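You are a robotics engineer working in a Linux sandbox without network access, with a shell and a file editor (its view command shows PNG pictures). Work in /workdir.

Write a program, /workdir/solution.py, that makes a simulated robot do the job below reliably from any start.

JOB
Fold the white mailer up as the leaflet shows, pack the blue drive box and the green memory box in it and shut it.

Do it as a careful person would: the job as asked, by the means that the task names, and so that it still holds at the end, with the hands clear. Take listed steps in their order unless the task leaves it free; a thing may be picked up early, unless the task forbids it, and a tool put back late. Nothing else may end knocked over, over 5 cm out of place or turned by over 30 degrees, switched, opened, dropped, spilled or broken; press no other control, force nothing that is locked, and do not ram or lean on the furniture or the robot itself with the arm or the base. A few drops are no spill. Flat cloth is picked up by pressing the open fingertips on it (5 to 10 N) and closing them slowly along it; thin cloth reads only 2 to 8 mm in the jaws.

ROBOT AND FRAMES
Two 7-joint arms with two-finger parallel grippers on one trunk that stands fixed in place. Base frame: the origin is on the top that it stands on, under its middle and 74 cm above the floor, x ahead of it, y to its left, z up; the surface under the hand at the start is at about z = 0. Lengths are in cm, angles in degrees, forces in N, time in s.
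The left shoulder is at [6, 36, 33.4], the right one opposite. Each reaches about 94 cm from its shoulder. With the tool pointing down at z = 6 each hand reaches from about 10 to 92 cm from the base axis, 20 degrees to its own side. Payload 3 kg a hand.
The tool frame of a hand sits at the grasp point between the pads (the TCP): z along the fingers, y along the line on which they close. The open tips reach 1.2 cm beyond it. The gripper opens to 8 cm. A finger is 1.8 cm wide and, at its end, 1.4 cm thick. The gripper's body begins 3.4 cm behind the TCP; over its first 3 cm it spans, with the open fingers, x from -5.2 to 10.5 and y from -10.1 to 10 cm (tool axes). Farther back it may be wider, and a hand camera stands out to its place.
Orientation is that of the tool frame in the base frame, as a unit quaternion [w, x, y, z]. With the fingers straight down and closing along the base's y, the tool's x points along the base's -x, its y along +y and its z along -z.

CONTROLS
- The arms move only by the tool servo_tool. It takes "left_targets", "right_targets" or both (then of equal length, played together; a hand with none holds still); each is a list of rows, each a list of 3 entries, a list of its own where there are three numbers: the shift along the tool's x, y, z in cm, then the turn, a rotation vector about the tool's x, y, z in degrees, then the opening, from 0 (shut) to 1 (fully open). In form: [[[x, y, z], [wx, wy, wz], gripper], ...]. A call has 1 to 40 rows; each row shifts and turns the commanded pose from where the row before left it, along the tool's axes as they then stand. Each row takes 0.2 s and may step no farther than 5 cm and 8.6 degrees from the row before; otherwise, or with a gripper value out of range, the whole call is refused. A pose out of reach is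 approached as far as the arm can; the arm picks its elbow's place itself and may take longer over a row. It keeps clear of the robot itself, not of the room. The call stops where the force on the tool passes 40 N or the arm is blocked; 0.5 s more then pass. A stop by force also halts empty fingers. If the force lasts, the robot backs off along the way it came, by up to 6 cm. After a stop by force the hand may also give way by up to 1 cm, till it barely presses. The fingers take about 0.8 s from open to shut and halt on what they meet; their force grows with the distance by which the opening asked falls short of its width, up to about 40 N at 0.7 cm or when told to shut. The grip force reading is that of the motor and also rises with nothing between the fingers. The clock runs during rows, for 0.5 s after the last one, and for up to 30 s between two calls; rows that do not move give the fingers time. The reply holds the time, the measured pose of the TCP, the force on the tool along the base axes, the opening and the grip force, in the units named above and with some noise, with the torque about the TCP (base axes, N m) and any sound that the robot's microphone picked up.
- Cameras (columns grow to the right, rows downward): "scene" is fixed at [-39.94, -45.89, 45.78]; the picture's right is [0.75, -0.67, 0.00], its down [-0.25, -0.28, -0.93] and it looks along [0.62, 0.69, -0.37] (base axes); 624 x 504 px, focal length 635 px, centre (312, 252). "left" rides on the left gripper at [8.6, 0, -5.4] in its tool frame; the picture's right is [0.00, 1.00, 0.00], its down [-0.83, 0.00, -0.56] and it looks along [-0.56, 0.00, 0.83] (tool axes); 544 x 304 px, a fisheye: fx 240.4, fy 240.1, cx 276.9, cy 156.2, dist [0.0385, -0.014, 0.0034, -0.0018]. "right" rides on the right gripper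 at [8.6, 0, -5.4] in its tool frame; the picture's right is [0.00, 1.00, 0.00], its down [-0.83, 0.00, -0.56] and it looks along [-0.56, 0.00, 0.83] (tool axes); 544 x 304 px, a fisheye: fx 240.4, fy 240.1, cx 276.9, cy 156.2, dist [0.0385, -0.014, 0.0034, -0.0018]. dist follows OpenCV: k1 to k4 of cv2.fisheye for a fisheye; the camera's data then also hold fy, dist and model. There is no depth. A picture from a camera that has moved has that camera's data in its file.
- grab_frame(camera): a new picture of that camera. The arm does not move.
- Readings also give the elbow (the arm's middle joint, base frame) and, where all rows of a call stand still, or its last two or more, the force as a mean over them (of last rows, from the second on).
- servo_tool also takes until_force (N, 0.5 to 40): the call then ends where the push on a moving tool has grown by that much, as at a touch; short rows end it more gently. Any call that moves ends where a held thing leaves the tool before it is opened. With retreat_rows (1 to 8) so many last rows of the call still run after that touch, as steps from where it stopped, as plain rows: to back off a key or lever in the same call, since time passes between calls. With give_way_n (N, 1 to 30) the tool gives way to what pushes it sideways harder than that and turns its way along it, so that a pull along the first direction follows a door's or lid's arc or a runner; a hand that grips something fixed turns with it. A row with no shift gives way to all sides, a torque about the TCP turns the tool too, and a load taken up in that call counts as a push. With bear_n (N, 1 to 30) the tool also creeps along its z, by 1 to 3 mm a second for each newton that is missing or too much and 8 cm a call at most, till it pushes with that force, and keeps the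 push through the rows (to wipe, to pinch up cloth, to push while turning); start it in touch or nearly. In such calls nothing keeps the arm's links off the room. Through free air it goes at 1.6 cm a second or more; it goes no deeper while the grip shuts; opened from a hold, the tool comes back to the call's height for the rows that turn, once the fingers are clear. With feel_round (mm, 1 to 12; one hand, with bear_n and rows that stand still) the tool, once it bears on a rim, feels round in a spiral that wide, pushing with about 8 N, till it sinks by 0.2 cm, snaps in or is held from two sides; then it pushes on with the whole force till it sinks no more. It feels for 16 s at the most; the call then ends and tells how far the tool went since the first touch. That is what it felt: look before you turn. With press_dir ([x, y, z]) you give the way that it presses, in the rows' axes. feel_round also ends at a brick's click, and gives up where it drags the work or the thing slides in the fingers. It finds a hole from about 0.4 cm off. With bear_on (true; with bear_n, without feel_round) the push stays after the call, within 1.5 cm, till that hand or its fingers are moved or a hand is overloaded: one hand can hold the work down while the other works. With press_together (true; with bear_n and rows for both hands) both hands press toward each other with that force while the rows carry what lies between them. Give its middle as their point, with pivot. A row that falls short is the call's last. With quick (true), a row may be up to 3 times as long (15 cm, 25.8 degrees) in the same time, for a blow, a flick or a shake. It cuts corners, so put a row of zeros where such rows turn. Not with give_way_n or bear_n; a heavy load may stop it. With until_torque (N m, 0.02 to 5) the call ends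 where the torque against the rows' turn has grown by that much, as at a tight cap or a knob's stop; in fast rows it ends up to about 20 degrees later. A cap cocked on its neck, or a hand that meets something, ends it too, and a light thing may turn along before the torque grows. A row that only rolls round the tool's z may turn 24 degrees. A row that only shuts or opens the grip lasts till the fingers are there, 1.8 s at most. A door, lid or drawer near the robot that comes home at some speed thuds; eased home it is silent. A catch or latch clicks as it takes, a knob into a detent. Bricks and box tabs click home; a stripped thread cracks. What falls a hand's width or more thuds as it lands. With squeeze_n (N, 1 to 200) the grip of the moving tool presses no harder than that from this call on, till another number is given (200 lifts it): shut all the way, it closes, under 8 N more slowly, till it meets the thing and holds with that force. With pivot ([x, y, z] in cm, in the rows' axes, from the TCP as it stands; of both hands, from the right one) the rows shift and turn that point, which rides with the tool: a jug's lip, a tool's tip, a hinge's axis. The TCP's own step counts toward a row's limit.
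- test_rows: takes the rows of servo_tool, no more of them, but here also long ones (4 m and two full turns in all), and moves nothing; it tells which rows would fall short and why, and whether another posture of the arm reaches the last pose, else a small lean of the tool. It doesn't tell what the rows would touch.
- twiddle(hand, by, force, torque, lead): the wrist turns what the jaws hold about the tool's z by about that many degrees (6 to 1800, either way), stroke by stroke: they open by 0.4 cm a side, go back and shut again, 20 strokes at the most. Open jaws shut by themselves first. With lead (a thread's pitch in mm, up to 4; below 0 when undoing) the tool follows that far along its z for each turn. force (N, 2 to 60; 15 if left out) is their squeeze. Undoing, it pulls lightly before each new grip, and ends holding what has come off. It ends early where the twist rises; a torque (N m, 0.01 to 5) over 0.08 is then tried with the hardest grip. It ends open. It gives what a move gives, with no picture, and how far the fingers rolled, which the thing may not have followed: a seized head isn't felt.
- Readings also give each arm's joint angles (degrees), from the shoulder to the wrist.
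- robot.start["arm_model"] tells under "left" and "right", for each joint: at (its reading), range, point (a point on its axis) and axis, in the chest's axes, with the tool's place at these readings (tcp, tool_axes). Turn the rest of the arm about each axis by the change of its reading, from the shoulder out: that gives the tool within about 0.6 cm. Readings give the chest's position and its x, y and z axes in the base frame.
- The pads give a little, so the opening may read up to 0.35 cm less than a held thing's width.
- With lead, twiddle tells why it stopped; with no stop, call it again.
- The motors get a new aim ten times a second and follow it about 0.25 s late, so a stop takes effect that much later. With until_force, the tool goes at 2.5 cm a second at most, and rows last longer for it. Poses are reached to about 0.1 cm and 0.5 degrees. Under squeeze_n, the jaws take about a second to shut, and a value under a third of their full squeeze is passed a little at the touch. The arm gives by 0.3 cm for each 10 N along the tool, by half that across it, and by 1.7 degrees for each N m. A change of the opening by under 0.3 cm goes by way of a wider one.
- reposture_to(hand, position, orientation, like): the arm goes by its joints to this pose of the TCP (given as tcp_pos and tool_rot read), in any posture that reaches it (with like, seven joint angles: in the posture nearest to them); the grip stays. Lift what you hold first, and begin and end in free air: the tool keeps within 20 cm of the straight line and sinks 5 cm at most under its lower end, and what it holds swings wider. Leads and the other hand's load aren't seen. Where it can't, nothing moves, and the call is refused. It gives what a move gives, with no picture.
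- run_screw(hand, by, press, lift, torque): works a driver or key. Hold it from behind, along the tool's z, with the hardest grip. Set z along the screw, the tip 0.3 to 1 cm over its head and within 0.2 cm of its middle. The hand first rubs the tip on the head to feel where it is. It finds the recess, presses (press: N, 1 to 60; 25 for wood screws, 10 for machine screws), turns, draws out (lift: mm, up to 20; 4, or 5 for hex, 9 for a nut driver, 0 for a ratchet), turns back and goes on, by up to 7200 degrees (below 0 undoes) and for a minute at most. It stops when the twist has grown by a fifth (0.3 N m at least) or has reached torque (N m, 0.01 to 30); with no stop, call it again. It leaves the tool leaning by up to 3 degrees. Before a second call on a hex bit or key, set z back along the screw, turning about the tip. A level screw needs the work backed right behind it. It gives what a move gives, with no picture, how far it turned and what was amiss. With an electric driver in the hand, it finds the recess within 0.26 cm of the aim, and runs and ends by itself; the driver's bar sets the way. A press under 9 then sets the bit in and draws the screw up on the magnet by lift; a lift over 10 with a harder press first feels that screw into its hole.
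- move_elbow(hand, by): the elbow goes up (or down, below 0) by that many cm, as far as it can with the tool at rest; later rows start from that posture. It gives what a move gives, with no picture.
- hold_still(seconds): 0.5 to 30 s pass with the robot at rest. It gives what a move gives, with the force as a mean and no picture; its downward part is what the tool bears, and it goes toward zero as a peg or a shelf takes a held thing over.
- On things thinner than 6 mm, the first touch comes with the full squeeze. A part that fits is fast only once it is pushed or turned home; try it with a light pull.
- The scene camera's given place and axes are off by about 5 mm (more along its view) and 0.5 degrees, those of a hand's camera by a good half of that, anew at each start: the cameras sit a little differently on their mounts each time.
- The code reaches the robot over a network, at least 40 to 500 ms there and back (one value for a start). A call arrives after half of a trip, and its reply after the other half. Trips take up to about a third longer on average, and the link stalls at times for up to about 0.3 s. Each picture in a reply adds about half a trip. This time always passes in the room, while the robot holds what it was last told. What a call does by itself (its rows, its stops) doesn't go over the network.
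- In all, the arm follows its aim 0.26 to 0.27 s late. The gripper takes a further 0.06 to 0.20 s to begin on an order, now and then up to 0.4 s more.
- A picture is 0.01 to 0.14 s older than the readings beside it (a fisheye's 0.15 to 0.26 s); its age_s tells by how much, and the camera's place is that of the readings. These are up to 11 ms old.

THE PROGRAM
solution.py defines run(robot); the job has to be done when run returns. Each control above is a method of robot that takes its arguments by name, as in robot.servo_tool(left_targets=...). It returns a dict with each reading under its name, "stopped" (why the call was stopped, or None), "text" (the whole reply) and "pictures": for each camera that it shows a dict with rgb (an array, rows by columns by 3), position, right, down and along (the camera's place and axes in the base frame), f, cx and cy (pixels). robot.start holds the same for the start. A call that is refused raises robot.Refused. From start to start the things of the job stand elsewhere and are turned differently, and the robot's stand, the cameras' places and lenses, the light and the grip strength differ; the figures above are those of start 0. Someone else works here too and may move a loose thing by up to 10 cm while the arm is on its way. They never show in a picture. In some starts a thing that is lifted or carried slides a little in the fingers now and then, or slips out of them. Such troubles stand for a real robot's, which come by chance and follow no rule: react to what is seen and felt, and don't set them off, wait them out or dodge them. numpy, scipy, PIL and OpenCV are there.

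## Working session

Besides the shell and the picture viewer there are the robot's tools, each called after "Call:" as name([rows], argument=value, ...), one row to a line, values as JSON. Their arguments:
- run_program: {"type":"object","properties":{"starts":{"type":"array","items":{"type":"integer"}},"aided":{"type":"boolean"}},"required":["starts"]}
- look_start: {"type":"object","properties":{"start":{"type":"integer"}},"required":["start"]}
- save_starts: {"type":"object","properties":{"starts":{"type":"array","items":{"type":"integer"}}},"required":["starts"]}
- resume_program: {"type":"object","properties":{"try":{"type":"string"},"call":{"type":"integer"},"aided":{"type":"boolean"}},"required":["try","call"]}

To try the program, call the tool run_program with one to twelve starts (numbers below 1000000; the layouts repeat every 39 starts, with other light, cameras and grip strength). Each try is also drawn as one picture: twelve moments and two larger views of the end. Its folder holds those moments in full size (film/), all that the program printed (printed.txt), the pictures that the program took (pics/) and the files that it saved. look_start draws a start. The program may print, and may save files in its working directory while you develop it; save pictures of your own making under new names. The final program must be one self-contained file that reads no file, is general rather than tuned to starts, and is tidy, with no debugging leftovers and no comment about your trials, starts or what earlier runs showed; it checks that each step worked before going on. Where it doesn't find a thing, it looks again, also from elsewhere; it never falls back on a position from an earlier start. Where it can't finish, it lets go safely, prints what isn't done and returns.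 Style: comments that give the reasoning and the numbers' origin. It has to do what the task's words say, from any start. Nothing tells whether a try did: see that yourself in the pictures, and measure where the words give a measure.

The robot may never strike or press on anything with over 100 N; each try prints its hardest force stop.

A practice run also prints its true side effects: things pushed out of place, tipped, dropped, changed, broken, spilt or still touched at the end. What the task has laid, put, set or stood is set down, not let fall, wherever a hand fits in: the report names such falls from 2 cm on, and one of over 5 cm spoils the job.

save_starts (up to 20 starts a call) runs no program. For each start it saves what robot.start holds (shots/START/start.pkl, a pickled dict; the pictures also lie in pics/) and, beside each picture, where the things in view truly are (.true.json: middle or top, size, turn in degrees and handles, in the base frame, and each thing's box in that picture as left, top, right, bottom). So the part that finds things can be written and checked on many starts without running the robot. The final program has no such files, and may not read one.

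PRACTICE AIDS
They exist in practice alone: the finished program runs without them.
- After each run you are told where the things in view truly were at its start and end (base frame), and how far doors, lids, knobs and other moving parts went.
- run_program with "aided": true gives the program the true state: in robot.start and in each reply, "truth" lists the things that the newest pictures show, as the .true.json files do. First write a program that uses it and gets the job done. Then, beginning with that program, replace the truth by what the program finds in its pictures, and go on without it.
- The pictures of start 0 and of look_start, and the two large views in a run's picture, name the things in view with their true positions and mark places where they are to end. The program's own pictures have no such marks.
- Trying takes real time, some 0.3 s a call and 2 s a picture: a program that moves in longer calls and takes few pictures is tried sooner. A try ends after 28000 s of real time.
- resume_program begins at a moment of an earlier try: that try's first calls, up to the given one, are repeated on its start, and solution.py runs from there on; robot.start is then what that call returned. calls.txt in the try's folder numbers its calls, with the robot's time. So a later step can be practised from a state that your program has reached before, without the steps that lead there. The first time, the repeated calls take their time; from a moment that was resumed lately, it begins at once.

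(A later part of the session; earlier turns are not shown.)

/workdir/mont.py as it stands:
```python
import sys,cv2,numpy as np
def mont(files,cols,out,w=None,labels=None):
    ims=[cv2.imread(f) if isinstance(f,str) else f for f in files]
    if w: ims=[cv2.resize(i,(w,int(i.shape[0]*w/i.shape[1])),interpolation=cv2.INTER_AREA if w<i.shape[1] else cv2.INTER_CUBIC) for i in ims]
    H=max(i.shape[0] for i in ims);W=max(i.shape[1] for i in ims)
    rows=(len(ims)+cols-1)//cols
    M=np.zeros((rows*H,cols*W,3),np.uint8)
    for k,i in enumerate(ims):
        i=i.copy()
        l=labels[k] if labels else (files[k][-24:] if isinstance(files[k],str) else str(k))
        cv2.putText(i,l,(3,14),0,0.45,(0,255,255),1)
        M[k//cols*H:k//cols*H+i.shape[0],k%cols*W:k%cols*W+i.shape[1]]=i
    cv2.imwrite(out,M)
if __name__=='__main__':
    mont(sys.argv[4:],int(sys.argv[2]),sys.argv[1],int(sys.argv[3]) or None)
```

```bash
cd /workdir; ls; cat solution.py
```

```text
__pycache__
arms.py
cam.py
dev.py
last.sh
lay.py
model.py
mont.py
pics
plan.py
runs
shots
solution.py
start0
view.py
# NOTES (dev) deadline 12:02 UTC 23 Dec
## Geometry, mailer frame M (x right, y toward lid; yaw = truth yaw), cm, card 0.3 thick, hinges at z=.15
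base 17.6x10.8; front hinge y=-5.4 to -11.22 (notch r1); back hinge 5.4; lid hinge 11.3; tuck hinge 21.75 to 26.95 (x+-7.15); lid x+-7.7, wings to 12.55 (y15.8..19.1 at tip)
ears hinge x=8.5 to 13.35; outer hinge 8.83, top 14.73, inner 15.4 to 20.9 (+tabs 21.15); slots x=8.08,|y|1.7..3.9
leaflet: 2 front/back up, 3 ears in, 4 sides up, 5 roll over, 6 wings+tuck in, 7 shut
Families: A yaw~-90 (lid away, centre x4-14,|y|8-19, leaflet centre x45-58, 42x19x26.5 leaning back); B yaw~+90 (lid to post, table edge x~41, leaflet behind). Flat blank may lie UNDER post (r5 at origin)/arm bases.
blue 10.5x4.5x1.6, green 8.8x4.6x1.6
## Hand (tool axes): finger x+-.89 (1.07 at z-3), outer y 1.34 (z>-.5) 1.63(-1) 2.03(-1.5) 2.4(-2.5); body from z-3.4: x+-1.8 y+-10.1; black box x to -5.2 z<-4.4; camera x 9.7(z-5)..10.9(-7); wrist r4.4
joint 7 centred when camera points outward (left: +y, right: -y), +-164
## Behaviour
commanded pose persists across calls; any stop relaxes BOTH hands (cmd lies on row line). stiffness 33N/cm along, ~25-30 N/cm sideways seen. servo_tool gives no pictures. truth lists parts seen in newest pic of each camera, with current values.
friction lift of edge works (push 5-7N on edge, move on arc). crease set = .655*max-7.7deg, no creep; ear force ~1N at 4cm
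import sys; sys.path.insert(0,'/workdir')
from dev import *
def run(robot):
    d=Dev(robot);W=d.W;h='right';d.g[h]=0
    def park(h): sg=1 if h=='left' else -1;nat(d,h,(A(38,25*sg,26),rz(-90*sg)*DOWN,1))
    d.pic('scene');d.setM();park(h)
    R=pose(1,0,0,27);up=-R.apply([0,0,1]);at=A(0,0,3.9)
    nat(d,h,W([0,-4,25],pose(1),0,TIP));d.go(h,W([0,-5,14],pose(1,0,0,10),0,TIP),W(at+up*6,R,0,TIP))
    d.go(h,W(at+up*1.5,R,0,TIP),step=1);d.go(h,W(at,R,0,TIP),step=.3);d.show('at',h)
    g=(d.r[h+'_grip_width']+.7)/8;d.go(h,W(at,R,g,TIP),W(at,R,g,TIP));d.go(h,W(at+up*6,R,g,TIP),step=1);d.pic(h);d.show('out',h)
    for n in('blue drive box','green memory box'):
        t=d.truth().get(n)
        if t: log(d.RM.inv().apply(A(*t['centre'])-d.c),t['yaw']-d.yaw,t['tilt'])
    d.go(h,W([0,-5,14],pose(1,0,0,10),0,TIP),W([0,-4,25],pose(1),0,TIP));park(h)
    nat(d,'left',W([-3,-5,25],pose(-1),0,TIP));grip(d,'left',-4,pose(-1))
    wing(d,1,152,5)
```

```bash
cd /workdir; cat dev.py
```

```text
import numpy as np, time, pickle
from scipy.spatial.transform import Rotation as Rot
np.set_printoptions(precision=2,suppress=True,linewidth=200)
A=lambda *a: np.array(a,float)
def quat(q): return Rot.from_quat([q[1],q[2],q[3],q[0]])
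DOWN=quat([0,0,1,0])
def rz(a): return Rot.from_euler('z',a,degrees=True)
def rx(a): return Rot.from_euler('x',a,degrees=True)
def ry(a): return Rot.from_euler('y',a,degrees=True)
SH={'back wall':'B','front wall':'F','left back ear':'lbe','left front ear':'lfe','right back ear':'rbe','right front ear':'rfe','left inner wall':'li','right inner wall':'ri','left outer wall':'lo','right outer wall':'ro','left wall top':'lt','right wall top':'rt','lid':'lid','tuck flap':'tuck','left lid wing':'lw','right lid wing':'rw'}
LOG=open('log.txt','w')
def log(*a): print(*a,file=LOG,flush=True)
ST=open('states.pkl','wb')
TIP=(0,0,1.22)
from model import fk,AM
from scipy.optimize import least_squares
def posture(h,p,R):
    sg=1 if h=='left' else -1;lim=np.array(AM[h]['range']);lim[4]=[-150,10];lim[2]=[-70,70];fl=p-R.apply([0,0,20.7])
    def res(q):
        t,Q,P,X=fk(h,q)
        return np.r_[(t-p)*5,(Q*R.inv()).as_rotvec(degrees=True)*2,q[2]/40,max(0,q[3]-155)/8,q[4]/120,(8.8-sg*(P[4]-fl)[1])/6,max(0,abs(q[6]+45)-120)/15,min(0,q[5]+10)/10]
    q=A(np.degrees(np.arctan2(36-sg*fl[1],fl[0]-6))-15,18,10,150,-50,15,-45)
    q[6]=min(np.arange(-200,115,10),key=lambda a:(fk(h,np.r_[q[:6],a])[1]*R.inv()).magnitude())
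    r=least_squares(res,np.clip(q,lim[:,0]+1,lim[:,1]-1),bounds=lim.T,max_nfev=40,ftol=1e-3)
    return r.x,np.abs(r.fun[:6]).max()
class Dev:
    def __init__(s,robot):
        s.robot=robot;s.r=robot.start
        if 'left_tcp_pos' not in s.r: s.r=robot.hold_still(seconds=0.5)
        s.cmd={};s.g={}
        for h in('left','right'):
            s.sync(h);s.g[h]=min(1,max(0,s.r[h+'_grip_width']/8))
        s.setM()
    def truth(s): return {t['name']:t for t in s.r.get('truth',[])}
    def setM(s):
        m=s.truth().get('white mailer')
        if m: s.c=A(m['centre'][0],m['centre'][1],0);s.RM=rz(m['yaw']);s.yaw=m['yaw']
    def meas(s,h): return np.array(s.r[h+'_tcp_pos']),quat(s.r[h+'_tool_rot'])
    def sync(s,h): s.cmd[h]=s.meas(h)
    def W(s,p,R,g=None,tip=(0,0,0)):
        Rw=s.RM*R
        return (s.c+s.RM.apply(np.array(p,float))-Rw.apply(np.array(tip,float)),Rw,g)
    def move(s,left=None,right=None,step=4,turn=8,**kw):
        w={h:(v if isinstance(v,list) else [v]) for h,v in(('left',left),('right',right)) if v is not None}
        rows={h:[] for h in w};poses={h:[] for h in w};cur={h:(*s.cmd[h],s.g[h]) for h in w}
        for k in range(max(map(len,w.values()))):
            t={h:w[h][min(k,len(w[h])-1)] for h in w}
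            n=int(max(max(1,np.ceil(np.linalg.norm(t[h][0]-cur[h][0])/step),np.ceil(np.degrees((cur[h][1].inv()*t[h][1]).magnitude())/turn)) for h in w))
            for h in w:
                p,R,g=cur[h];g=g if t[h][2] is None else t[h][2]
                d=(R.inv()*t[h][1]).as_rotvec(degrees=True)/n;dp=(t[h][0]-p)/n
                for i in range(n):
                    rows[h].append([R.inv().apply(dp).tolist(),d.tolist(),float(g)]);R=R*Rot.from_rotvec(d,degrees=True);p=p+dp;poses[h].append((p,R))
                cur[h]=(p,R,g)
        N=len(next(iter(rows.values())))
        for a in range(0,N,40):
            s.r=s.robot.servo_tool(**{h+'_targets':rows[h][a:a+40] for h in w},**kw)
            b=min(N,a+40)-1
            for h in w: s.cmd[h]=poses[h][b];s.g[h]=rows[h][b][2]
            s.extra()
            if 'out of reach' in s.r['text'] and max(np.linalg.norm(s.meas(h)[0]-s.cmd[h][0]) for h in w)>1.5: s.show('FAIL');raise SystemError('reach')
            if s.r['stopped']:
                for h in w: s.sync(h)
                return False
        for h in w:
            if np.linalg.norm(s.r[h+'_contact_force'])<2.2 or 'bear_n' in kw: s.cmd[h]=(s.meas(h)[0]-(np.array(s.r[h+'_contact_force'])/30 if 'bear_n' in kw else 0),s.cmd[h][1])
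        return True
    def extra(s):
        pickle.dump({k:v for k,v in s.r.items() if k!='pictures'},ST);ST.flush();s.n=getattr(s,'n',0)+1
        for l in s.r['text'].split('\n'):
            if not l.startswith(('time','left_','right_','chest','left joints allow','right joints allow','stops so far','hardest press')): print('   >>',l,file=LOG,flush=True)
    def hand(s,side): return 'left' if s.RM.apply([side,0,0])[1]>0 else 'right'
    def go(s,h,*w,**kw): return s.move(**{h:list(w)},**kw)
    def hold(s,h,p,R,g=1,n=21):
        p=A(*p);s.jump(h,s.W(p+[0,0,7],R,g,TIP));s.go(h,s.W(p+[0,0,7],R,g,TIP),s.W(p+[0,0,2.5],R,g,TIP),s.W(p+[0,0,1],R,g,TIP));s.go(h,s.W(p-[0,0,.45],R,g,TIP),step=.2);s.go(h,*[(*s.cmd[h],g)]*3,bear_n=n,bear_on=True)
    def jump(s,h,w,like=None):
        p,R,g=w;q,e=posture(h,p,R) if like is None else (A(*like),0)
        s.r=s.robot.reposture_to(hand=h,position=p.tolist(),orientation=np.roll(R.as_quat(),1).tolist(),like=q.tolist());s.extra();s.sync(h)
        if e>1 or np.abs(q-s.r[h+'_joint angles']).max()>15: log('jump',h,q.round(),e,s.r[h+'_joint angles'])
    def up(s,h,dz=8,g=None):
        p,R=s.cmd[h];s.go(h,(p+A(0,0,dz),R,g))
    def still(s,t=0.5): s.r=s.robot.hold_still(seconds=t);s.extra()
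    def pic(s,c):
        q=s.robot.grab_frame(camera=c)
        if 'truth' in q: s.r['truth']=q['truth']
        return q['pictures'][c]
    def show(s,tag,hands=('left','right')):
        o=f'{s.n-1} {tag}'
        for h in([hands] if isinstance(hands,str) else hands):
            p,R=s.meas(h);I=s.RM.inv()
            o+=f' {h[0]}:{I.apply(p-s.c).round(1)} F{I.apply(s.r[h+"_contact_force"]).round(1)} w{s.r[h+"_grip_width"]}'
        T=s.truth();m=T.get('white mailer')
        if m: o+=f' |M{s.RM.inv().apply(np.array(m["centre"])-s.c).round(1)} {m["yaw"]-s.yaw:.0f} {m["tilt"]}'
        o+=' '+' '.join(f'{SH[n[13:]]}={t["now"]:.0f}' for n,t in sorted(T.items()) if 'now' in t and abs(t['now'])>1.6)
        print(o,file=LOG,flush=True)

def pose(s,psi=0,lean=0,pitch=0):
    """hand of side s: camera outward at psi 0, to the back at 90; lean outward; pitch to the front"""
    return rx(pitch)*ry(s*lean)*rz((180 if s>0 else 0)+s*psi)*DOWN
cs=lambda a:np.cos(np.radians(a));sn=lambda a:np.sin(np.radians(a))

def corner(R,n):
    """tool-frame point of the shut fingers' tip edge that leads in direction n (mailer frame)"""
    v=R.inv().apply(A(*n));return A(.89*np.sign(v[0]),0,1.22) if abs(v[0])>abs(v[1]) else A(0,1.34*np.sign(v[1]),1.22)
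def lift(d,w,R,hinge,out,r,eps,path,hold=None):
    out=A(*out,0);H=A(*hinge,0);C=corner(R,-out);P=lambda x,z:d.W(H+out*x+[0,0,z+.07],R,0,C)
    for t in range(3):
        ok=d.go(w,P(r+1,2.2))
        ok=ok and d.go(w,P(r+.7,.5),step=.4) and d.go(w,P(r+.4,-.15),P(r-eps,-.15),step=.1);d.show('push',w)
        ok=ok and d.go(w,*[P(q*cs(a),q*sn(a)-.2*max(0,cs(a))+.15*(a>60)) for a,q in path],step=.6);d.show('lift',w)
        if ok: return P
        d.go(w,P(r+1.5,6));hold(True)
    raise SystemError('lift')
def holder(d,h,p,R,g=1):
    def f(again=False):
        if again: d.up(h,3);d.pic('scene');d.setM()
        d.hold(h,p,R,g)
    f();return f
def ear(d,s,y,hy,dwell=4,top=145):
    w=d.hand(s);h=d.hand(-s);R=pose(s,0,-5,6 if y>0 else 3);R2=pose(s,0,-5,10 if y>0 else 3)
    f=holder(d,h,(-5*s,hy,.3),pose(-s,0,12,1))
    d.jump(w,d.W([10.5*s,y,6.5],R,0,TIP));d.go(w,d.W([11*s,y,3],R,0,TIP))
    P=lift(d,w,R,(8.5*s,y),(s,0),4.85,.33,[(15,4.55),(30,4.6),(45,4.65),(58,4.7)],f)
    Q=lambda x,z,l=-5:d.W([s*(8.5+x),y,z],pose(s,0,l,10 if y>0 else 3),0,corner(R2,(-s,0,0)))
    d.go(w,Q(3.4,4.6),Q(5,3.2),Q(5.3,1.6),step=1);d.show('rel',w)
    d.go(w,Q(5.1,.5,-2),Q(4.6,.5,-2),Q(4,1.5,-2),Q(3.3,2.3,-2),Q(2,3.1,-2),Q(0,3.7,-2),*[Q(3.8*cs(a),3.8*sn(a)+.2,0) for a in(110,130,top)],step=.8);d.show('fold',w)
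    d.still(dwell);d.go(w,Q(-2,4,0),Q(0,6.5,0),Q(1,6.5));d.show('ear',w)
def wall(d,s,k,p0,p1,p2,u=3.9,v=2.3,w=None):
    """k=1 back wall, -1 front wall"""
    w=w or d.hand(s)
    def G(th,p,g,dz=0,dx=0): return d.W([(8.5+dx)*s,k*(5.4+v*cs(th)-u*sn(th)),.15+v*sn(th)+u*cs(th)+dz],pose(s,-90,0,p),g,(0,0,.3))
    d.jump(w,G(0,p0,.6,4,.4));d.go(w,G(0,p0,.6,4,.4),G(0,p0,.6,3,.4));d.go(w,G(0,p0,.6,0,.4),step=1);d.go(w,G(0,p0,.3),G(0,p0,0),G(0,p0,0));d.show('grip',w)
    T=abs(p1-p0)
    d.go(w,*[G(T*t,p0+(p1-p0)*t,0,-.2*t) for t in(.2,.4,.6,.8,1)],turn=5.1);d.show('turned',w)
    for t in(.5,1):
        d.go(w,G(T+(93-T)*t,p1+(p2-p1)*t,0,-.35),step=.3,turn=3);d.show('slip',w)
    d.still(4);d.go(w,*[G(92-a,p2-k*a,0) for a in(10,20,30,42)],turn=5.1);d.go(w,*[G(50,p2-k*42,.5)]*2);d.show('open',w);d.up(w,6);d.show('up',w)

def shold(d,s,B=41,F=44,lean=78):
    h=d.hand(s);sy=np.sign(pose(s,180,lean).inv().apply([0,1,0])[1])
    P=lambda y,z,w,p:d.W([8.1*s,y,z],pose(s,180,lean,p),w/8,(-.89,sy*w/2,1.22))
    cy=lambda t:5.4+3.95*cs(t)-4.85*sn(t)
    y0=cy(B)-.25;y1=8.25-cy(F)
    d.jump(h,P(4,13,8,0),[20,24,1,155,110,71,0]);d.go(h,P(4,13,8,0),P(y0,8.5,8,-8));d.go(h,P(y0,6.7,8,-8),step=.5)
    a=A(y0,6.7,8,-8)
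    for b in((y0,5.6,8,-8),(y1,5.3,8,-8),(y1,5.1,8,-1),(2.5,5.05,5,0),(1.5,4.9,3,0),(.7,4.55,1.4,0),(.2,4.1,.4,0)):
        d.go(h,*[P(*(a+(b-a)*t)) for t in(.25,.5,.75,1)],step=.15,turn=2);a=A(*b)
        if b[1]==5.6: d.pic(h)
        d.show('S',h)
def ik5(h,p,R,j5):
    sg=1 if h=='left' else -1;lim=np.array(AM[h]['range'],float);fl=p-R.apply([0,0,20.7])
    def res(q):
        t,Q,P,X=fk(h,q);return np.r_[(t-p)*5,(Q*R.inv()).as_rotvec(degrees=True)*2,(q[4]-j5)/20]
    q=A(np.degrees(np.arctan2(36-sg*fl[1],fl[0]-6)),18,0,150,j5,15,-45)
    q[6]=min(np.arange(-200,115,10),key=lambda a:(fk(h,np.r_[q[:6],a])[1]*R.inv()).magnitude())
    return least_squares(res,np.clip(q,lim[:,0]+1,lim[:,1]-1),bounds=lim.T,max_nfev=40,ftol=1e-3).x
def roll(d,s,y=-.3):
    h=d.hand(s)
    K=lambda x,z,w=4,l=0:d.W([s*x,y,z],pose(s,-90,l),w/8,(0,np.sign(pose(s,-90).inv().apply([-s,0,0])[1])*(1.34+w/2),1.22))
    from model import ik;q=ik5(h,*K(5,2)[:2],-40 if h=='left' else -20)
    for t in np.linspace(0,1,8): q=ik(h,*K(5+10*t,2+9*t,4-4*t,-12*t)[:2],q)[0]
    d.jump(h,K(15,11,0,-12),q);d.go(h,K(20.6,7,0,-15),K(21.6,3.3,0,-12))
    P=lift(d,h,pose(s,-90,-10,3),(8.83*s,y),(s,0),12.1,.4,[(a,11.7) for a in(8,16,24,32,40,48,56,64)]);d.pic(h);d.still(2);d.show('top',h)
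    d.go(h,K(17,10,0,-12),K(20.6,7,0,-15),K(20.6,3.3,0,-12));d.show('start',h)
    arc=lambda *a:[K(8.98+12*cs(t),-1.2+12*sn(t),0,-12*min(1,(100-t)/40)) for t in a]
    d.go(h,*arc(24,30,40,50,60),step=1);d.pic(h);d.show('60',h)
    d.go(h,*arc(70,80,90),step=1);d.show('90',h)
    for t,w in((120,1.4),(150,2.8),(178,4)):
        d.go(h,K(8.83+4.8*cs(t-15),6.15+4.8*sn(t-15),w-.7),K(8.83+4.8*cs(t),6.15+4.8*sn(t),w),step=.7)
    d.show(t,h)
    d.go(h,K(3.9,5.3),K(3.7,4),K(3.7,2.3),step=.5);d.show('down',h)
    d.go(h,K(7.16,2.3,0),K(7.16,2.3,0),step=.8);d.show('shut',h)
    log(d.r[h+'_joint angles'])
    for z in(2.3,1.4,1):
        d.go(h,K(6.56,z,1.2),step=.15);d.show('press',h)
def grip(d,h,x,R):
    P=lambda z,g:d.W([x,-5.4-z*.1,z],rx(6)*R,g,TIP)
    d.jump(h,d.W([x,-7,13],rx(6)*R,.4,TIP));d.go(h,P(9,.4),P(8,.4));d.go(h,P(4.2,.4),step=1.5);d.go(h,P(4.2,0),P(4.2,0))
def ungrip(d,h):
    p,R=d.cmd[h];d.go(h,(p,R,.4),(p,R,.4),(p-R.apply([0,0,8]),R,.4))
def carry(d,h,c,yaw):
    p,R=d.cmd[h];I=d.RM.inv();pm,Rm=I.apply(p-d.c),I*R;c0,y0=d.c,d.yaw;w=[]
    for t in np.linspace(0,1,7):
        Q=rz(y0+((yaw-y0+180)%360-180)*t);w.append((c0+(A(*c,0)-c0)*t+Q.apply(pm)+[0,0,.6],Q*Rm,0))
    d.go(h,*w,turn=6,step=2);d.go(h,(w[-1][0]-[0,0,.6],w[-1][1],0),step=.2)
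def pack(d,name,psi,pitch,at):
    t=d.truth()[name];c=A(*t['centre']);h='left' if c[1]>0 else 'right';sg=1 if h=='left' else -1
    R=rz(t['yaw'])*DOWN
    if R.apply([1,0,0])[0]>0: R=rz(180)*R
    G=lambda z,g:(A(c[0],c[1],z+1.22),R,g)
    H=(A(c[0]+4,c[1],10),R,None);d.go(h,H,G(3,1));d.go(h,G(.85,1),step=.5);d.go(h,G(.85,0),G(.85,0));d.show('got',h);d.go(h,G(3,0),H)
    s=1 if h==d.hand(1) else -1;R=pose(s,psi,0,pitch);up=-R.apply([0,0,1]);at=A(*at)
    d.go(h,d.W([30*s,11,13],pose(s),0,TIP),d.W([24*s,9,13],pose(s,psi),0,TIP),d.W([19*s,1,13],pose(s,psi,-15),0,TIP),d.W([9*s,-3,13],pose(s,psi,-12,pitch/2),0,TIP),d.W(at+up*7,R,0,TIP));d.go(h,d.W(at+up*1.5,R,0,TIP),step=1);d.go(h,d.W(at,R,0,TIP),step=.3);d.show('at',h)
    g=(d.r[h+'_grip_width']+.7)/8;d.go(h,d.W(at,R,g,TIP),d.W(at,R,g,TIP));d.go(h,d.W(at+up*8,R,g,TIP),step=1);d.pic(h);d.show('out',h)
    t=d.truth()[name];log(d.RM.inv().apply(A(*t['centre'])-d.c),t['yaw']-d.yaw,t['tilt'])
    d.go(h,d.W([9*s,-3,13],pose(s,psi,-12,pitch/2),0,TIP),d.W([19*s,1,13],pose(s,psi,-15),0,TIP),d.W([25*s,10,16],pose(s,psi),0,TIP))
def relocate(d,name):
    t=d.truth()[name];c=A(*t['centre'][:2],0);h='left' if c[1]>0 else 'right';sg=1 if h=='left' else -1;S=A(6,36*sg,33.4)
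    a=t['yaw']+(180 if rz(t['yaw']).apply([1,0,0])@(c-S)<0 else 0)
    for T in range(0,46,5):
        R=rz(a)*ry(T)*DOWN
        if np.linalg.norm(c+[0,0,6]-R.apply([0,0,21.9])-S)>30: break
    log(a,T);G=lambda z,g:(c+[0,0,z+.89*sn(T)]-R.apply(TIP),R,g)
    d.jump(h,G(7,1),ik5(h,*G(7,1)[:2],0));d.go(h,G(6,1),G(3,1));d.go(h,G(.3,1),step=.5);d.go(h,G(.3,0),G(.3,0));d.go(h,G(4,0));d.show('got',h)
    c=A(34.5,38*sg,0);R=ry(T)*DOWN;d.go(h,G(4,0),G(2,0));d.go(h,G(.35,0),step=.4);d.go(h,G(.35,1),G(.35,1),G(6,1));d.go(h,(A(38,36*sg,14),DOWN,1));d.pic(h)
def nat(d,h,w,j5=0): d.jump(h,w,ik5(h,w[0],w[1],j5))
def wing(d,s,top,dwell):
    h=d.hand(s);B=84
    def P(a,r=3.9,dz=0):
        b=min(a,100);R=rx(B-90)*rz(-s*b)*pose(s,0,14+.2*max(0,b))
        p=A(s*(7.7+r*cs(a)),-r*sn(a),10.9+dz)
        return d.W(A(0,5.4,.15)+rx(B-90).apply(p),R,0,(0,(1.34+.15)*np.sign(R.inv().apply([-s*sn(b),-cs(b),0])[1]),1.22))
    nat(d,h,P(-12,6,9));d.go(h,P(-12,6,9),P(-12,4.5,0),step=2);d.pic(h);d.show('behind',h)
    for A_ in((0,20,40,60),(75,90),(top,)):
        d.go(h,*[P(a) for a in (A_ if len(A_)>1 else np.linspace(90,top,4))],step=.8,turn=5);d.show(A_[-1],h)
    d.still(dwell);d.go(h,*[P(a) for a in np.linspace(top,.6*top-20,4)],step=.8,turn=5);d.go(h,P(.6*top-20,7,6));d.show('rest',h)
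```

```bash
cd /workdir; cat model.py; cat cam.py; cat view.py; cat last.sh; cat plan.py
```

```text
"""My own kinematic model for viewing logged states and checking clearances."""
import os; os.environ.setdefault('MUJOCO_GL','disable')
import numpy as np, mujoco, pickle
from scipy.spatial.transform import Rotation as Rot
def mir(P): return [(-x,y) for x,y in P]
def fl(P): return [(x,-y) for x,y in P]
def rect(a,b,c,d): return [(a,c),(b,c),(b,d),(a,d)]
EAR=[(8.5,5.65),(13.35,5.65),(13.35,9.35),(10.9,10.85),(8.5,10.95)]
WING=[(7.7,11.45),(9,11.8),(10.3,12.7),(12.55,15.8),(12.55,19.1),(7.7,20.8)]
PAN={'base':(None,None,None,rect(-8.83,8.83,-5.4,5.4)),
 'F':('base',(0,-5.4),(-1,0,0),rect(-8.5,8.5,-11.22,-5.4)),
 'B':('base',(0,5.4),(1,0,0),rect(-8.5,8.5,5.4,11.3)),
 'lid':('B',(0,11.3),(1,0,0),rect(-7.7,7.7,11.3,21.75)),
 'tuck':('lid',(0,21.75),(1,0,0),[(-7.15,21.75),(7.15,21.75),(7.15,25.3),(5.5,26.95),(-5.5,26.95),(-7.15,25.3)])}
for s,k in((1,'r'),(-1,'l')):
    m=(lambda P:P) if s>0 else mir;ax=(0,-s,0)
    PAN[k+'fe']=('F',(8.5*s,0),ax,m(fl(EAR)));PAN[k+'be']=('B',(8.5*s,0),ax,m(EAR));PAN[k+'w']=('lid',(7.7*s,0),ax,m(WING))
    PAN[k+'o']=('base',(8.83*s,0),ax,m(rect(8.83,14.73,-5.45,5.45)));PAN[k+'t']=(k+'o',(14.73*s,0),ax,m(rect(14.73,15.4,-5.05,5.05)))
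    PAN[k+'i']=(k+'t',(15.4*s,0),ax,m([(15.4,-5.05),(21,-4.75),(21,4.75),(15.4,5.05)]))
def panels(ang,c=(0,0,0),R=Rot.identity()):
    T={}
    for n,(par,pv,ax,P) in PAN.items():
        if par is None: T[n]=(np.array(c,float),R);continue
        p,Q=T[par];r=Rot.from_rotvec(np.array(ax)*ang.get(n,0),degrees=True);pv=np.array([*pv,.15])
        T[n]=(p+Q.apply(pv-r.apply(pv)),Q*r)
    return T
AM=pickle.load(open('/workdir/shots/0/start.pkl','rb'))['arm_model']
def fk(h,q):
    m=AM[h];R=np.eye(3);t=np.array([0,0,33.4]);P=[];X=[]
    for i in range(7):
        p=np.array(m['point'][i]);a=np.array(m['axis'][i]);P.append(R@p+t);X.append(R@a)
        r=Rot.from_rotvec(a*(q[i]-m['at'][i]),degrees=True).as_matrix();t=t+R@(p-r@p);R=R@r
    return R@np.array(m['tcp'])+t,Rot.from_matrix(R@np.array(m['tool_axes']).T),np.array(P),np.array(X)
def ik(h,p,R,q,it=30):
    q=np.array(q,float);lim=np.array(AM[h]['range'])
    for _ in range(it):
        t,Q,P,X=fk(h,q);e=np.r_[(p-t)/20,(R*Q.inv()).as_rotvec()]
        if np.abs(e).max()<1e-3: break
        J=np.vstack([np.cross(X,t-P).T/20,X.T]);w=np.ones(7)
        for k in range(3):
            dq=w*(J.T@np.linalg.solve((J*w)@J.T+1e-3*np.eye(6),e));dq=np.degrees(dq)*min(1,.4/np.abs(dq).max())
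            bad=(q+dq<lim[:,0])|(q+dq>lim[:,1])
            if not bad.any(): break
            w[bad]=1e-4
        q=np.clip(q+dq,lim[:,0],lim[:,1])
    return q,np.abs(e).max()
_rg=np.random.default_rng(0)
def _mesh(n,V): return f'<mesh name="{n}" vertex="{" ".join(f"{x+_rg.uniform(-.008,.008):.4f}" for v in V for x in v)}"/>'
def build():
    A=[];B=[]
    for i,(n,v) in enumerate(PAN.items()):
        A.append(_mesh(n,[(x,y,z) for x,y in v[3] for z in(0,.3)]))
        col={'e':'1 .7 .4','w':'.6 1 .6','o':'.7 .8 1','i':'.5 .6 1','t':'.3 .3 1','k':'1 1 .5'}.get(n[-1],'1 1 1') if n!='base' else '.8 .8 .8'
        B.append(f'<body name="{n}" mocap="true"><geom name="{n}" type="mesh" mesh="{n}" rgba="{col} 1"/></body>')
    A.append(_mesh('body',[(sx*x,sy*y,z) for sx in(-1,1) for sy in(-1,1) for x,y,z in((1.7,9.3,-3.4),(1.95,10.1,-4.8),(2.6,10.3,-10),(3.2,4,-10))]))
    A.append(_mesh('diag',[(sx*x,y,z) for sx in(-1,1) for x,y,z in((.9,.4,-.5),(.9,1.34,-.5),(1.05,2.4,-2.1),(1.05,1.1,-2.1),(1.07,2.42,-3.6),(1.07,1.1,-3.6))]))
    for h in 'lr':
        B.append(f'''<body name="{h}H" mocap="true"><geom name="{h}_body" type="mesh" mesh="body" rgba=".9 .75 .75 1"/>
        <geom name="{h}_black" type="box" size="1.6 1.6 1.6" pos="-3.6 0 -6" rgba=".2 .2 .2 1"/>
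        <geom name="{h}_cam" type="box" size="1.35 1.5 1.3" pos="9.1 0 -6.4" euler="0 -34 0" rgba=".2 .2 .2 1"/>
        <geom name="{h}_stalk" type="capsule" size=".6" fromto="9 0 -6.5 3 0 -9.5" rgba=".2 .2 .2 1"/>
        <geom name="{h}_wrist" type="cylinder" size="4.6" fromto="0 0 -10 0 0 -28.5" rgba=".9 .9 .9 .6"/></body>''')
        for k in '01':
            B.append(f'<body name="{h}F{k}" mocap="true"><geom name="{h}_tip{k}" type="box" size=".89 .67 .9" pos="0 .67 .3" rgba=".7 .1 .1 1"/><geom name="{h}_fin{k}" type="mesh" mesh="diag" rgba=".6 .6 .6 1"/></body>')
        for k,(r,l) in enumerate(((6.5,32.7),(5.5,39.3),(5,8.8),(7,8),(6.5,33.4))):
            B.append(f'<body name="{h}L{k}" mocap="true"><geom name="{h}_link{k}" type="capsule" size="{r}" fromto="0 0 0 0 0 {l}" rgba=".9 .9 .9 .25"/></body>')
    B.append('<geom name="post0" type="cylinder" size="5.2 4" pos="0 0 4.5" rgba=".3 .3 .4 .6"/><geom name="post1" type="cylinder" size="2 40" pos="0 0 42" rgba=".3 .3 .4 .4"/>')
    B.append('<geom name="table" type="box" size="100 100 1" pos="0 0 -1" rgba=".3 .4 .55 1"/>')
    A.append(_mesh('leaf',[(sx*21,y,z) for sx in(-1,1) for y,z in((-9.65,0),(9.65,0),(4,26.5),(9.65,26.5))]))
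    B.append('<body name="leaf" mocap="true" pos="-90 0 0"><geom name="leaf" type="mesh" mesh="leaf" rgba="1 1 .8 .3"/></body>')
    return mujoco.MjModel.from_xml_string(f'<mujoco><visual><global offwidth="1000" offheight="800" fovy="25"/><headlight ambient=".35 .35 .35" diffuse=".45 .45 .45" specular="0 0 0"/><quality shadowsize="0" offsamples="2"/></visual><asset>{"".join(A)}</asset><worldbody><light directional="true" dir=".3 .5 -1" diffuse=".3 .3 .3" castshadow="false"/>{"".join(B)}</worldbody></mujoco>')
m=build();d=mujoco.MjData(m)
def put(n,p,R):
    i=m.body(n).mocapid[0];d.mocap_pos[i]=p;d.mocap_quat[i]=np.roll(R.as_quat(),1)
def setstate(S):
    for n,(p,R) in panels(S['ang'],S['c'],S['R']).items(): put(n,p,R)
    for h in('left','right'):
        p,R,w,q=S[h];put(h[0]+'H',p,R)
        put(h[0]+'F0',p+R.apply([0,w/2,0]),R);put(h[0]+'F1',p-R.apply([0,w/2,0]),R*Rot.from_euler('z',np.pi))
        if q is None:
            for k in range(5): put(f'{h[0]}L{k}',[0,500*(1 if h=='left' else -1),100],Rot.identity())
            continue
        _,_,P,X=fk(h,q)
        for k,(a,b) in enumerate(((P[1],P[3]),(P[3],P[4]),(P[4],P[4]+(p-R.apply([0,0,20.7])-P[4])),(P[4]-X[5]*4,P[4]+X[5]*4),(P[0]*[1,1,0],P[0]))):
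            put(f'{h[0]}L{k}',a,Rot.align_vectors([b-a],[[0,0,1]])[0])
    if S.get('leaf') is not None: put('leaf',[*S['leaf'][:2],0],Rot.from_euler('z',S['leaf'][2],degrees=True))
    mujoco.mj_kinematics(m,d);mujoco.mj_camlight(m,d)
def dist(As,Bs,mx=30):
    best=(mx,'','')
    for a in As:
        for b in Bs:
            x=mujoco.mj_geomDistance(m,d,m.geom(a).id,m.geom(b).id,mx,None)
            if x<best[0]: best=(round(x,2),a,b)
    return best
GE={h:[m.geom(i).name for i in range(m.ngeom) if m.geom(i).name.startswith(h[0]+'_')] for h in('left','right')}

def cast(m,d,look,az,el,span,size,scale=1):
    """near-orthographic ray-cast view, span = width of the view"""
    a,e=np.radians([az,el]);f=np.array([np.cos(a)*np.cos(e),np.sin(a)*np.cos(e),-np.sin(e)]);r=np.array([np.sin(a),-np.cos(a),0]);dn=np.cross(f,r)
    W,H=size;D=200*scale;u,v=np.meshgrid((np.arange(W)-W/2)/W*span,(np.arange(H)-H/2)/W*span)
    V=(f*D+u[...,None]*r+v[...,None]*dn).reshape(-1,3);V/=np.linalg.norm(V,axis=1)[:,None]
    m.geom_group[:]=(m.geom_rgba[:,3]<.99);out=None
    for g in(0,1):
        gid=np.zeros(W*H,np.int32);ds=np.zeros(W*H);N=np.zeros(W*H*3);grp=np.zeros(6,np.uint8);grp[g]=1
        mujoco.mj_multiRay(m,d,look-f*D,V.ravel(),grp,1,-1,gid,ds,N,W*H,1e4)
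        N=N.reshape(-1,3);L=-f*.6-dn*.6+r*.45
        col=m.geom_rgba[gid,:3]*(.45+.55*np.clip(N@L,0,1))[:,None]
        if g==0:
            col[gid<0]=.1;out=col;d0=np.where(gid<0,1e9,ds);G=gid.reshape(H,W)
            edge=np.zeros((H,W),bool);edge[1:]|=G[1:]!=G[:-1];edge[:,1:]|=G[:,1:]!=G[:,:-1];out[edge.ravel()]*=.6
        else:
            al=(m.geom_rgba[gid,3]*((gid>=0)&(ds<d0)))[:,None];out=out*(1-al)+col*al
    return (out.reshape(H,W,3)[:,:,::-1]*255).astype(np.uint8)
def render(S,az,el,span=45,look=(0,2,5),size=(400,300),yaw=None,c=None):
    """az in the mailer frame: 90 looks from the front, 180 from the right"""
    setstate(S);mujoco.mj_comPos(m,d);yaw=S['R'].as_euler('zyx',degrees=True)[0] if yaw is None else yaw
    return cast(m,d,np.array(S['c'] if c is None else c)+Rot.from_euler('z',yaw,degrees=True).apply(look),az+yaw,el,span,size)
import numpy as np, cv2, json
def load(path):
    p=json.load(open(path.replace('.png','.json')))
    p={k:(np.array(v) if isinstance(v,list) else v) for k,v in p.items()}
    p['rgb']=cv2.imread(path)[:,:,::-1].copy();return p
def project(p,X):
    d=np.asarray(X,float)-p['position']
    x,y,z=d@p['right'],d@p['down'],d@p['along']
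    if 'dist' in p:
        r=np.hypot(x,y)+1e-9;t=np.arctan2(r,z);k=p['dist']
        td=t*(1+k[0]*t**2+k[1]*t**4+k[2]*t**6+k[3]*t**8)
        td=np.where(t>1.4,9,td)
        return np.stack([p['cx']+p['f']*td*x/r,p['cy']+p['fy']*td*y/r],-1)
    return np.stack([p['cx']+p['f']*x/z,p['cy']+p['f']*y/z],-1)
def ortho(p,c,yaw,xr,yr,s,z=0.3):
    xs=np.arange(xr[0],xr[1],1/s);ys=np.arange(yr[1],yr[0],-1/s)
    X,Y=np.meshgrid(xs,ys);a=np.radians(yaw)
    P=np.stack([c[0]+X*np.cos(a)-Y*np.sin(a),c[1]+X*np.sin(a)+Y*np.cos(a),X*0+z],-1)
    uv=project(p,P).astype(np.float32)
    return cv2.remap(p['rgb'],uv[...,0],uv[...,1],cv2.INTER_CUBIC)
"""view.py idx,idx,.. az,el;az,el [span] [rundir]"""
import sys,glob,pickle,cv2
from model import *
from mont import mont
SH={'back wall':'B','front wall':'F','left back ear':'lbe','left front ear':'lfe','right back ear':'rbe','right front ear':'rfe','left inner wall':'li','right inner wall':'ri','left outer wall':'lo','right outer wall':'ro','left wall top':'lt','right wall top':'rt','lid':'lid','tuck flap':'tuck','left lid wing':'lw','right lid wing':'rw'}
def states(run=None):
    run=run or sorted(glob.glob('/workdir/runs/*'))[-1];f=open(run+'/states.pkl','rb');out=[];ang={};M=None;leaf=None
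    while True:
        try: r=pickle.load(f)
        except EOFError: return out
        T={t['name']:t for t in r.get('truth',[])};M=T.get('white mailer',M)
        if 'mailer leaflet' in T: t=T['mailer leaflet'];leaf=(*t['centre'][:2],t['yaw'])
        ang={**ang,**{SH[n[13:]]:t['now'] for n,t in T.items() if 'now' in t}}
        S=dict(ang=ang,c=np.array(M['centre'])-[0,0,.2],R=Rot.from_euler('z',M['yaw'],degrees=True),leaf=leaf,r=r)
        for h in('left','right'): S[h]=(np.array(r[h+'_tcp_pos']),Rot.from_quat(np.roll(r[h+'_tool_rot'],-1)),r[h+'_grip_width'],r[h+'_joint angles'])
        out.append(S)
if __name__=='__main__':
    SS=states(sys.argv[4] if len(sys.argv)>4 else None);idx=eval('['+sys.argv[1]+']');V=[eval(v) for v in sys.argv[2].split(';')];span=float(sys.argv[3]) if len(sys.argv)>3 else 45
    mont([render(SS[i],*v,span,size=(360,260)) for v in V for i in idx],min(len(idx),4),'/tmp/m.png',labels=[str(i) for v in V for i in idx])
d=$(ls -d /workdir/runs/* | tail -${1:-1}); for x in $d; do echo $x; sed 's/  */ /g;s/\[ /[/g;s/ \]/]/g;s/out of reach, approached as far as the arm can/OOR/;s/(1 is at the shoulder)//' $x/log.txt; done
import json,glob,sys,pickle,cv2,numpy as np
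from model import PAN
from mont import mont
def things(s):
    th={}
    for f in glob.glob(f'shots/{s}/pics/*.true.json'):
        for t in json.load(open(f))['things']: th[t['name']]=t
    return th
S=2.4
def px(P): P=np.array(P,float).reshape(-1,2);return np.c_[(65-P[:,1])*S,(72-P[:,0])*S].round().astype(np.int32)
def tf(P,c,yaw): a=np.radians(yaw);return np.array(P)@np.array([[np.cos(a),np.sin(a)],[-np.sin(a),np.cos(a)]])+c[:2]
def draw(s,extra=None):
    im=np.full((int(92*S),int(130*S),3),70,np.uint8);th=things(s)
    for x in range(0,71,10): cv2.polylines(im,[px([(x,-65),(x,65)])],0,(90,90,90))
    for n,t in th.items():
        if 'size' not in t or 'inside' in n: continue
        c=np.array(t['centre'])
        if n=='white mailer':
            for k,v in PAN.items(): cv2.fillPoly(im,[px(tf(v[3],c,t['yaw']))],(170,170,170) if k=='base' else (230,230,230))
        else:
            a,b=t['size'][0]/2,t['size'][1]/2;col=(255,80,0) if 'blue' in n else (0,200,0) if 'green' in n else (0,200,220) if 'leaf' in n else (0,0,220)
            cv2.fillPoly(im,[px(tf([(-a,-b),(a,-b),(a,b),(-a,b)],c,t['yaw']))],col)
    for c,r in(((0,0),5),((6,36),9),((6,-36),9)): cv2.circle(im,tuple(map(int,px(c)[0])),int(r*S),(0,0,0),1)
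    cv2.rectangle(im,(0,0),im.shape[1::-1],(0,0,0),2)
    return im
if __name__=='__main__':
    ss=list(map(int,sys.argv[1:]));mont([draw(s) for s in ss],4 if len(ss)<=16 else 5,'/tmp/m.png',labels=list(map(str,ss)))
```

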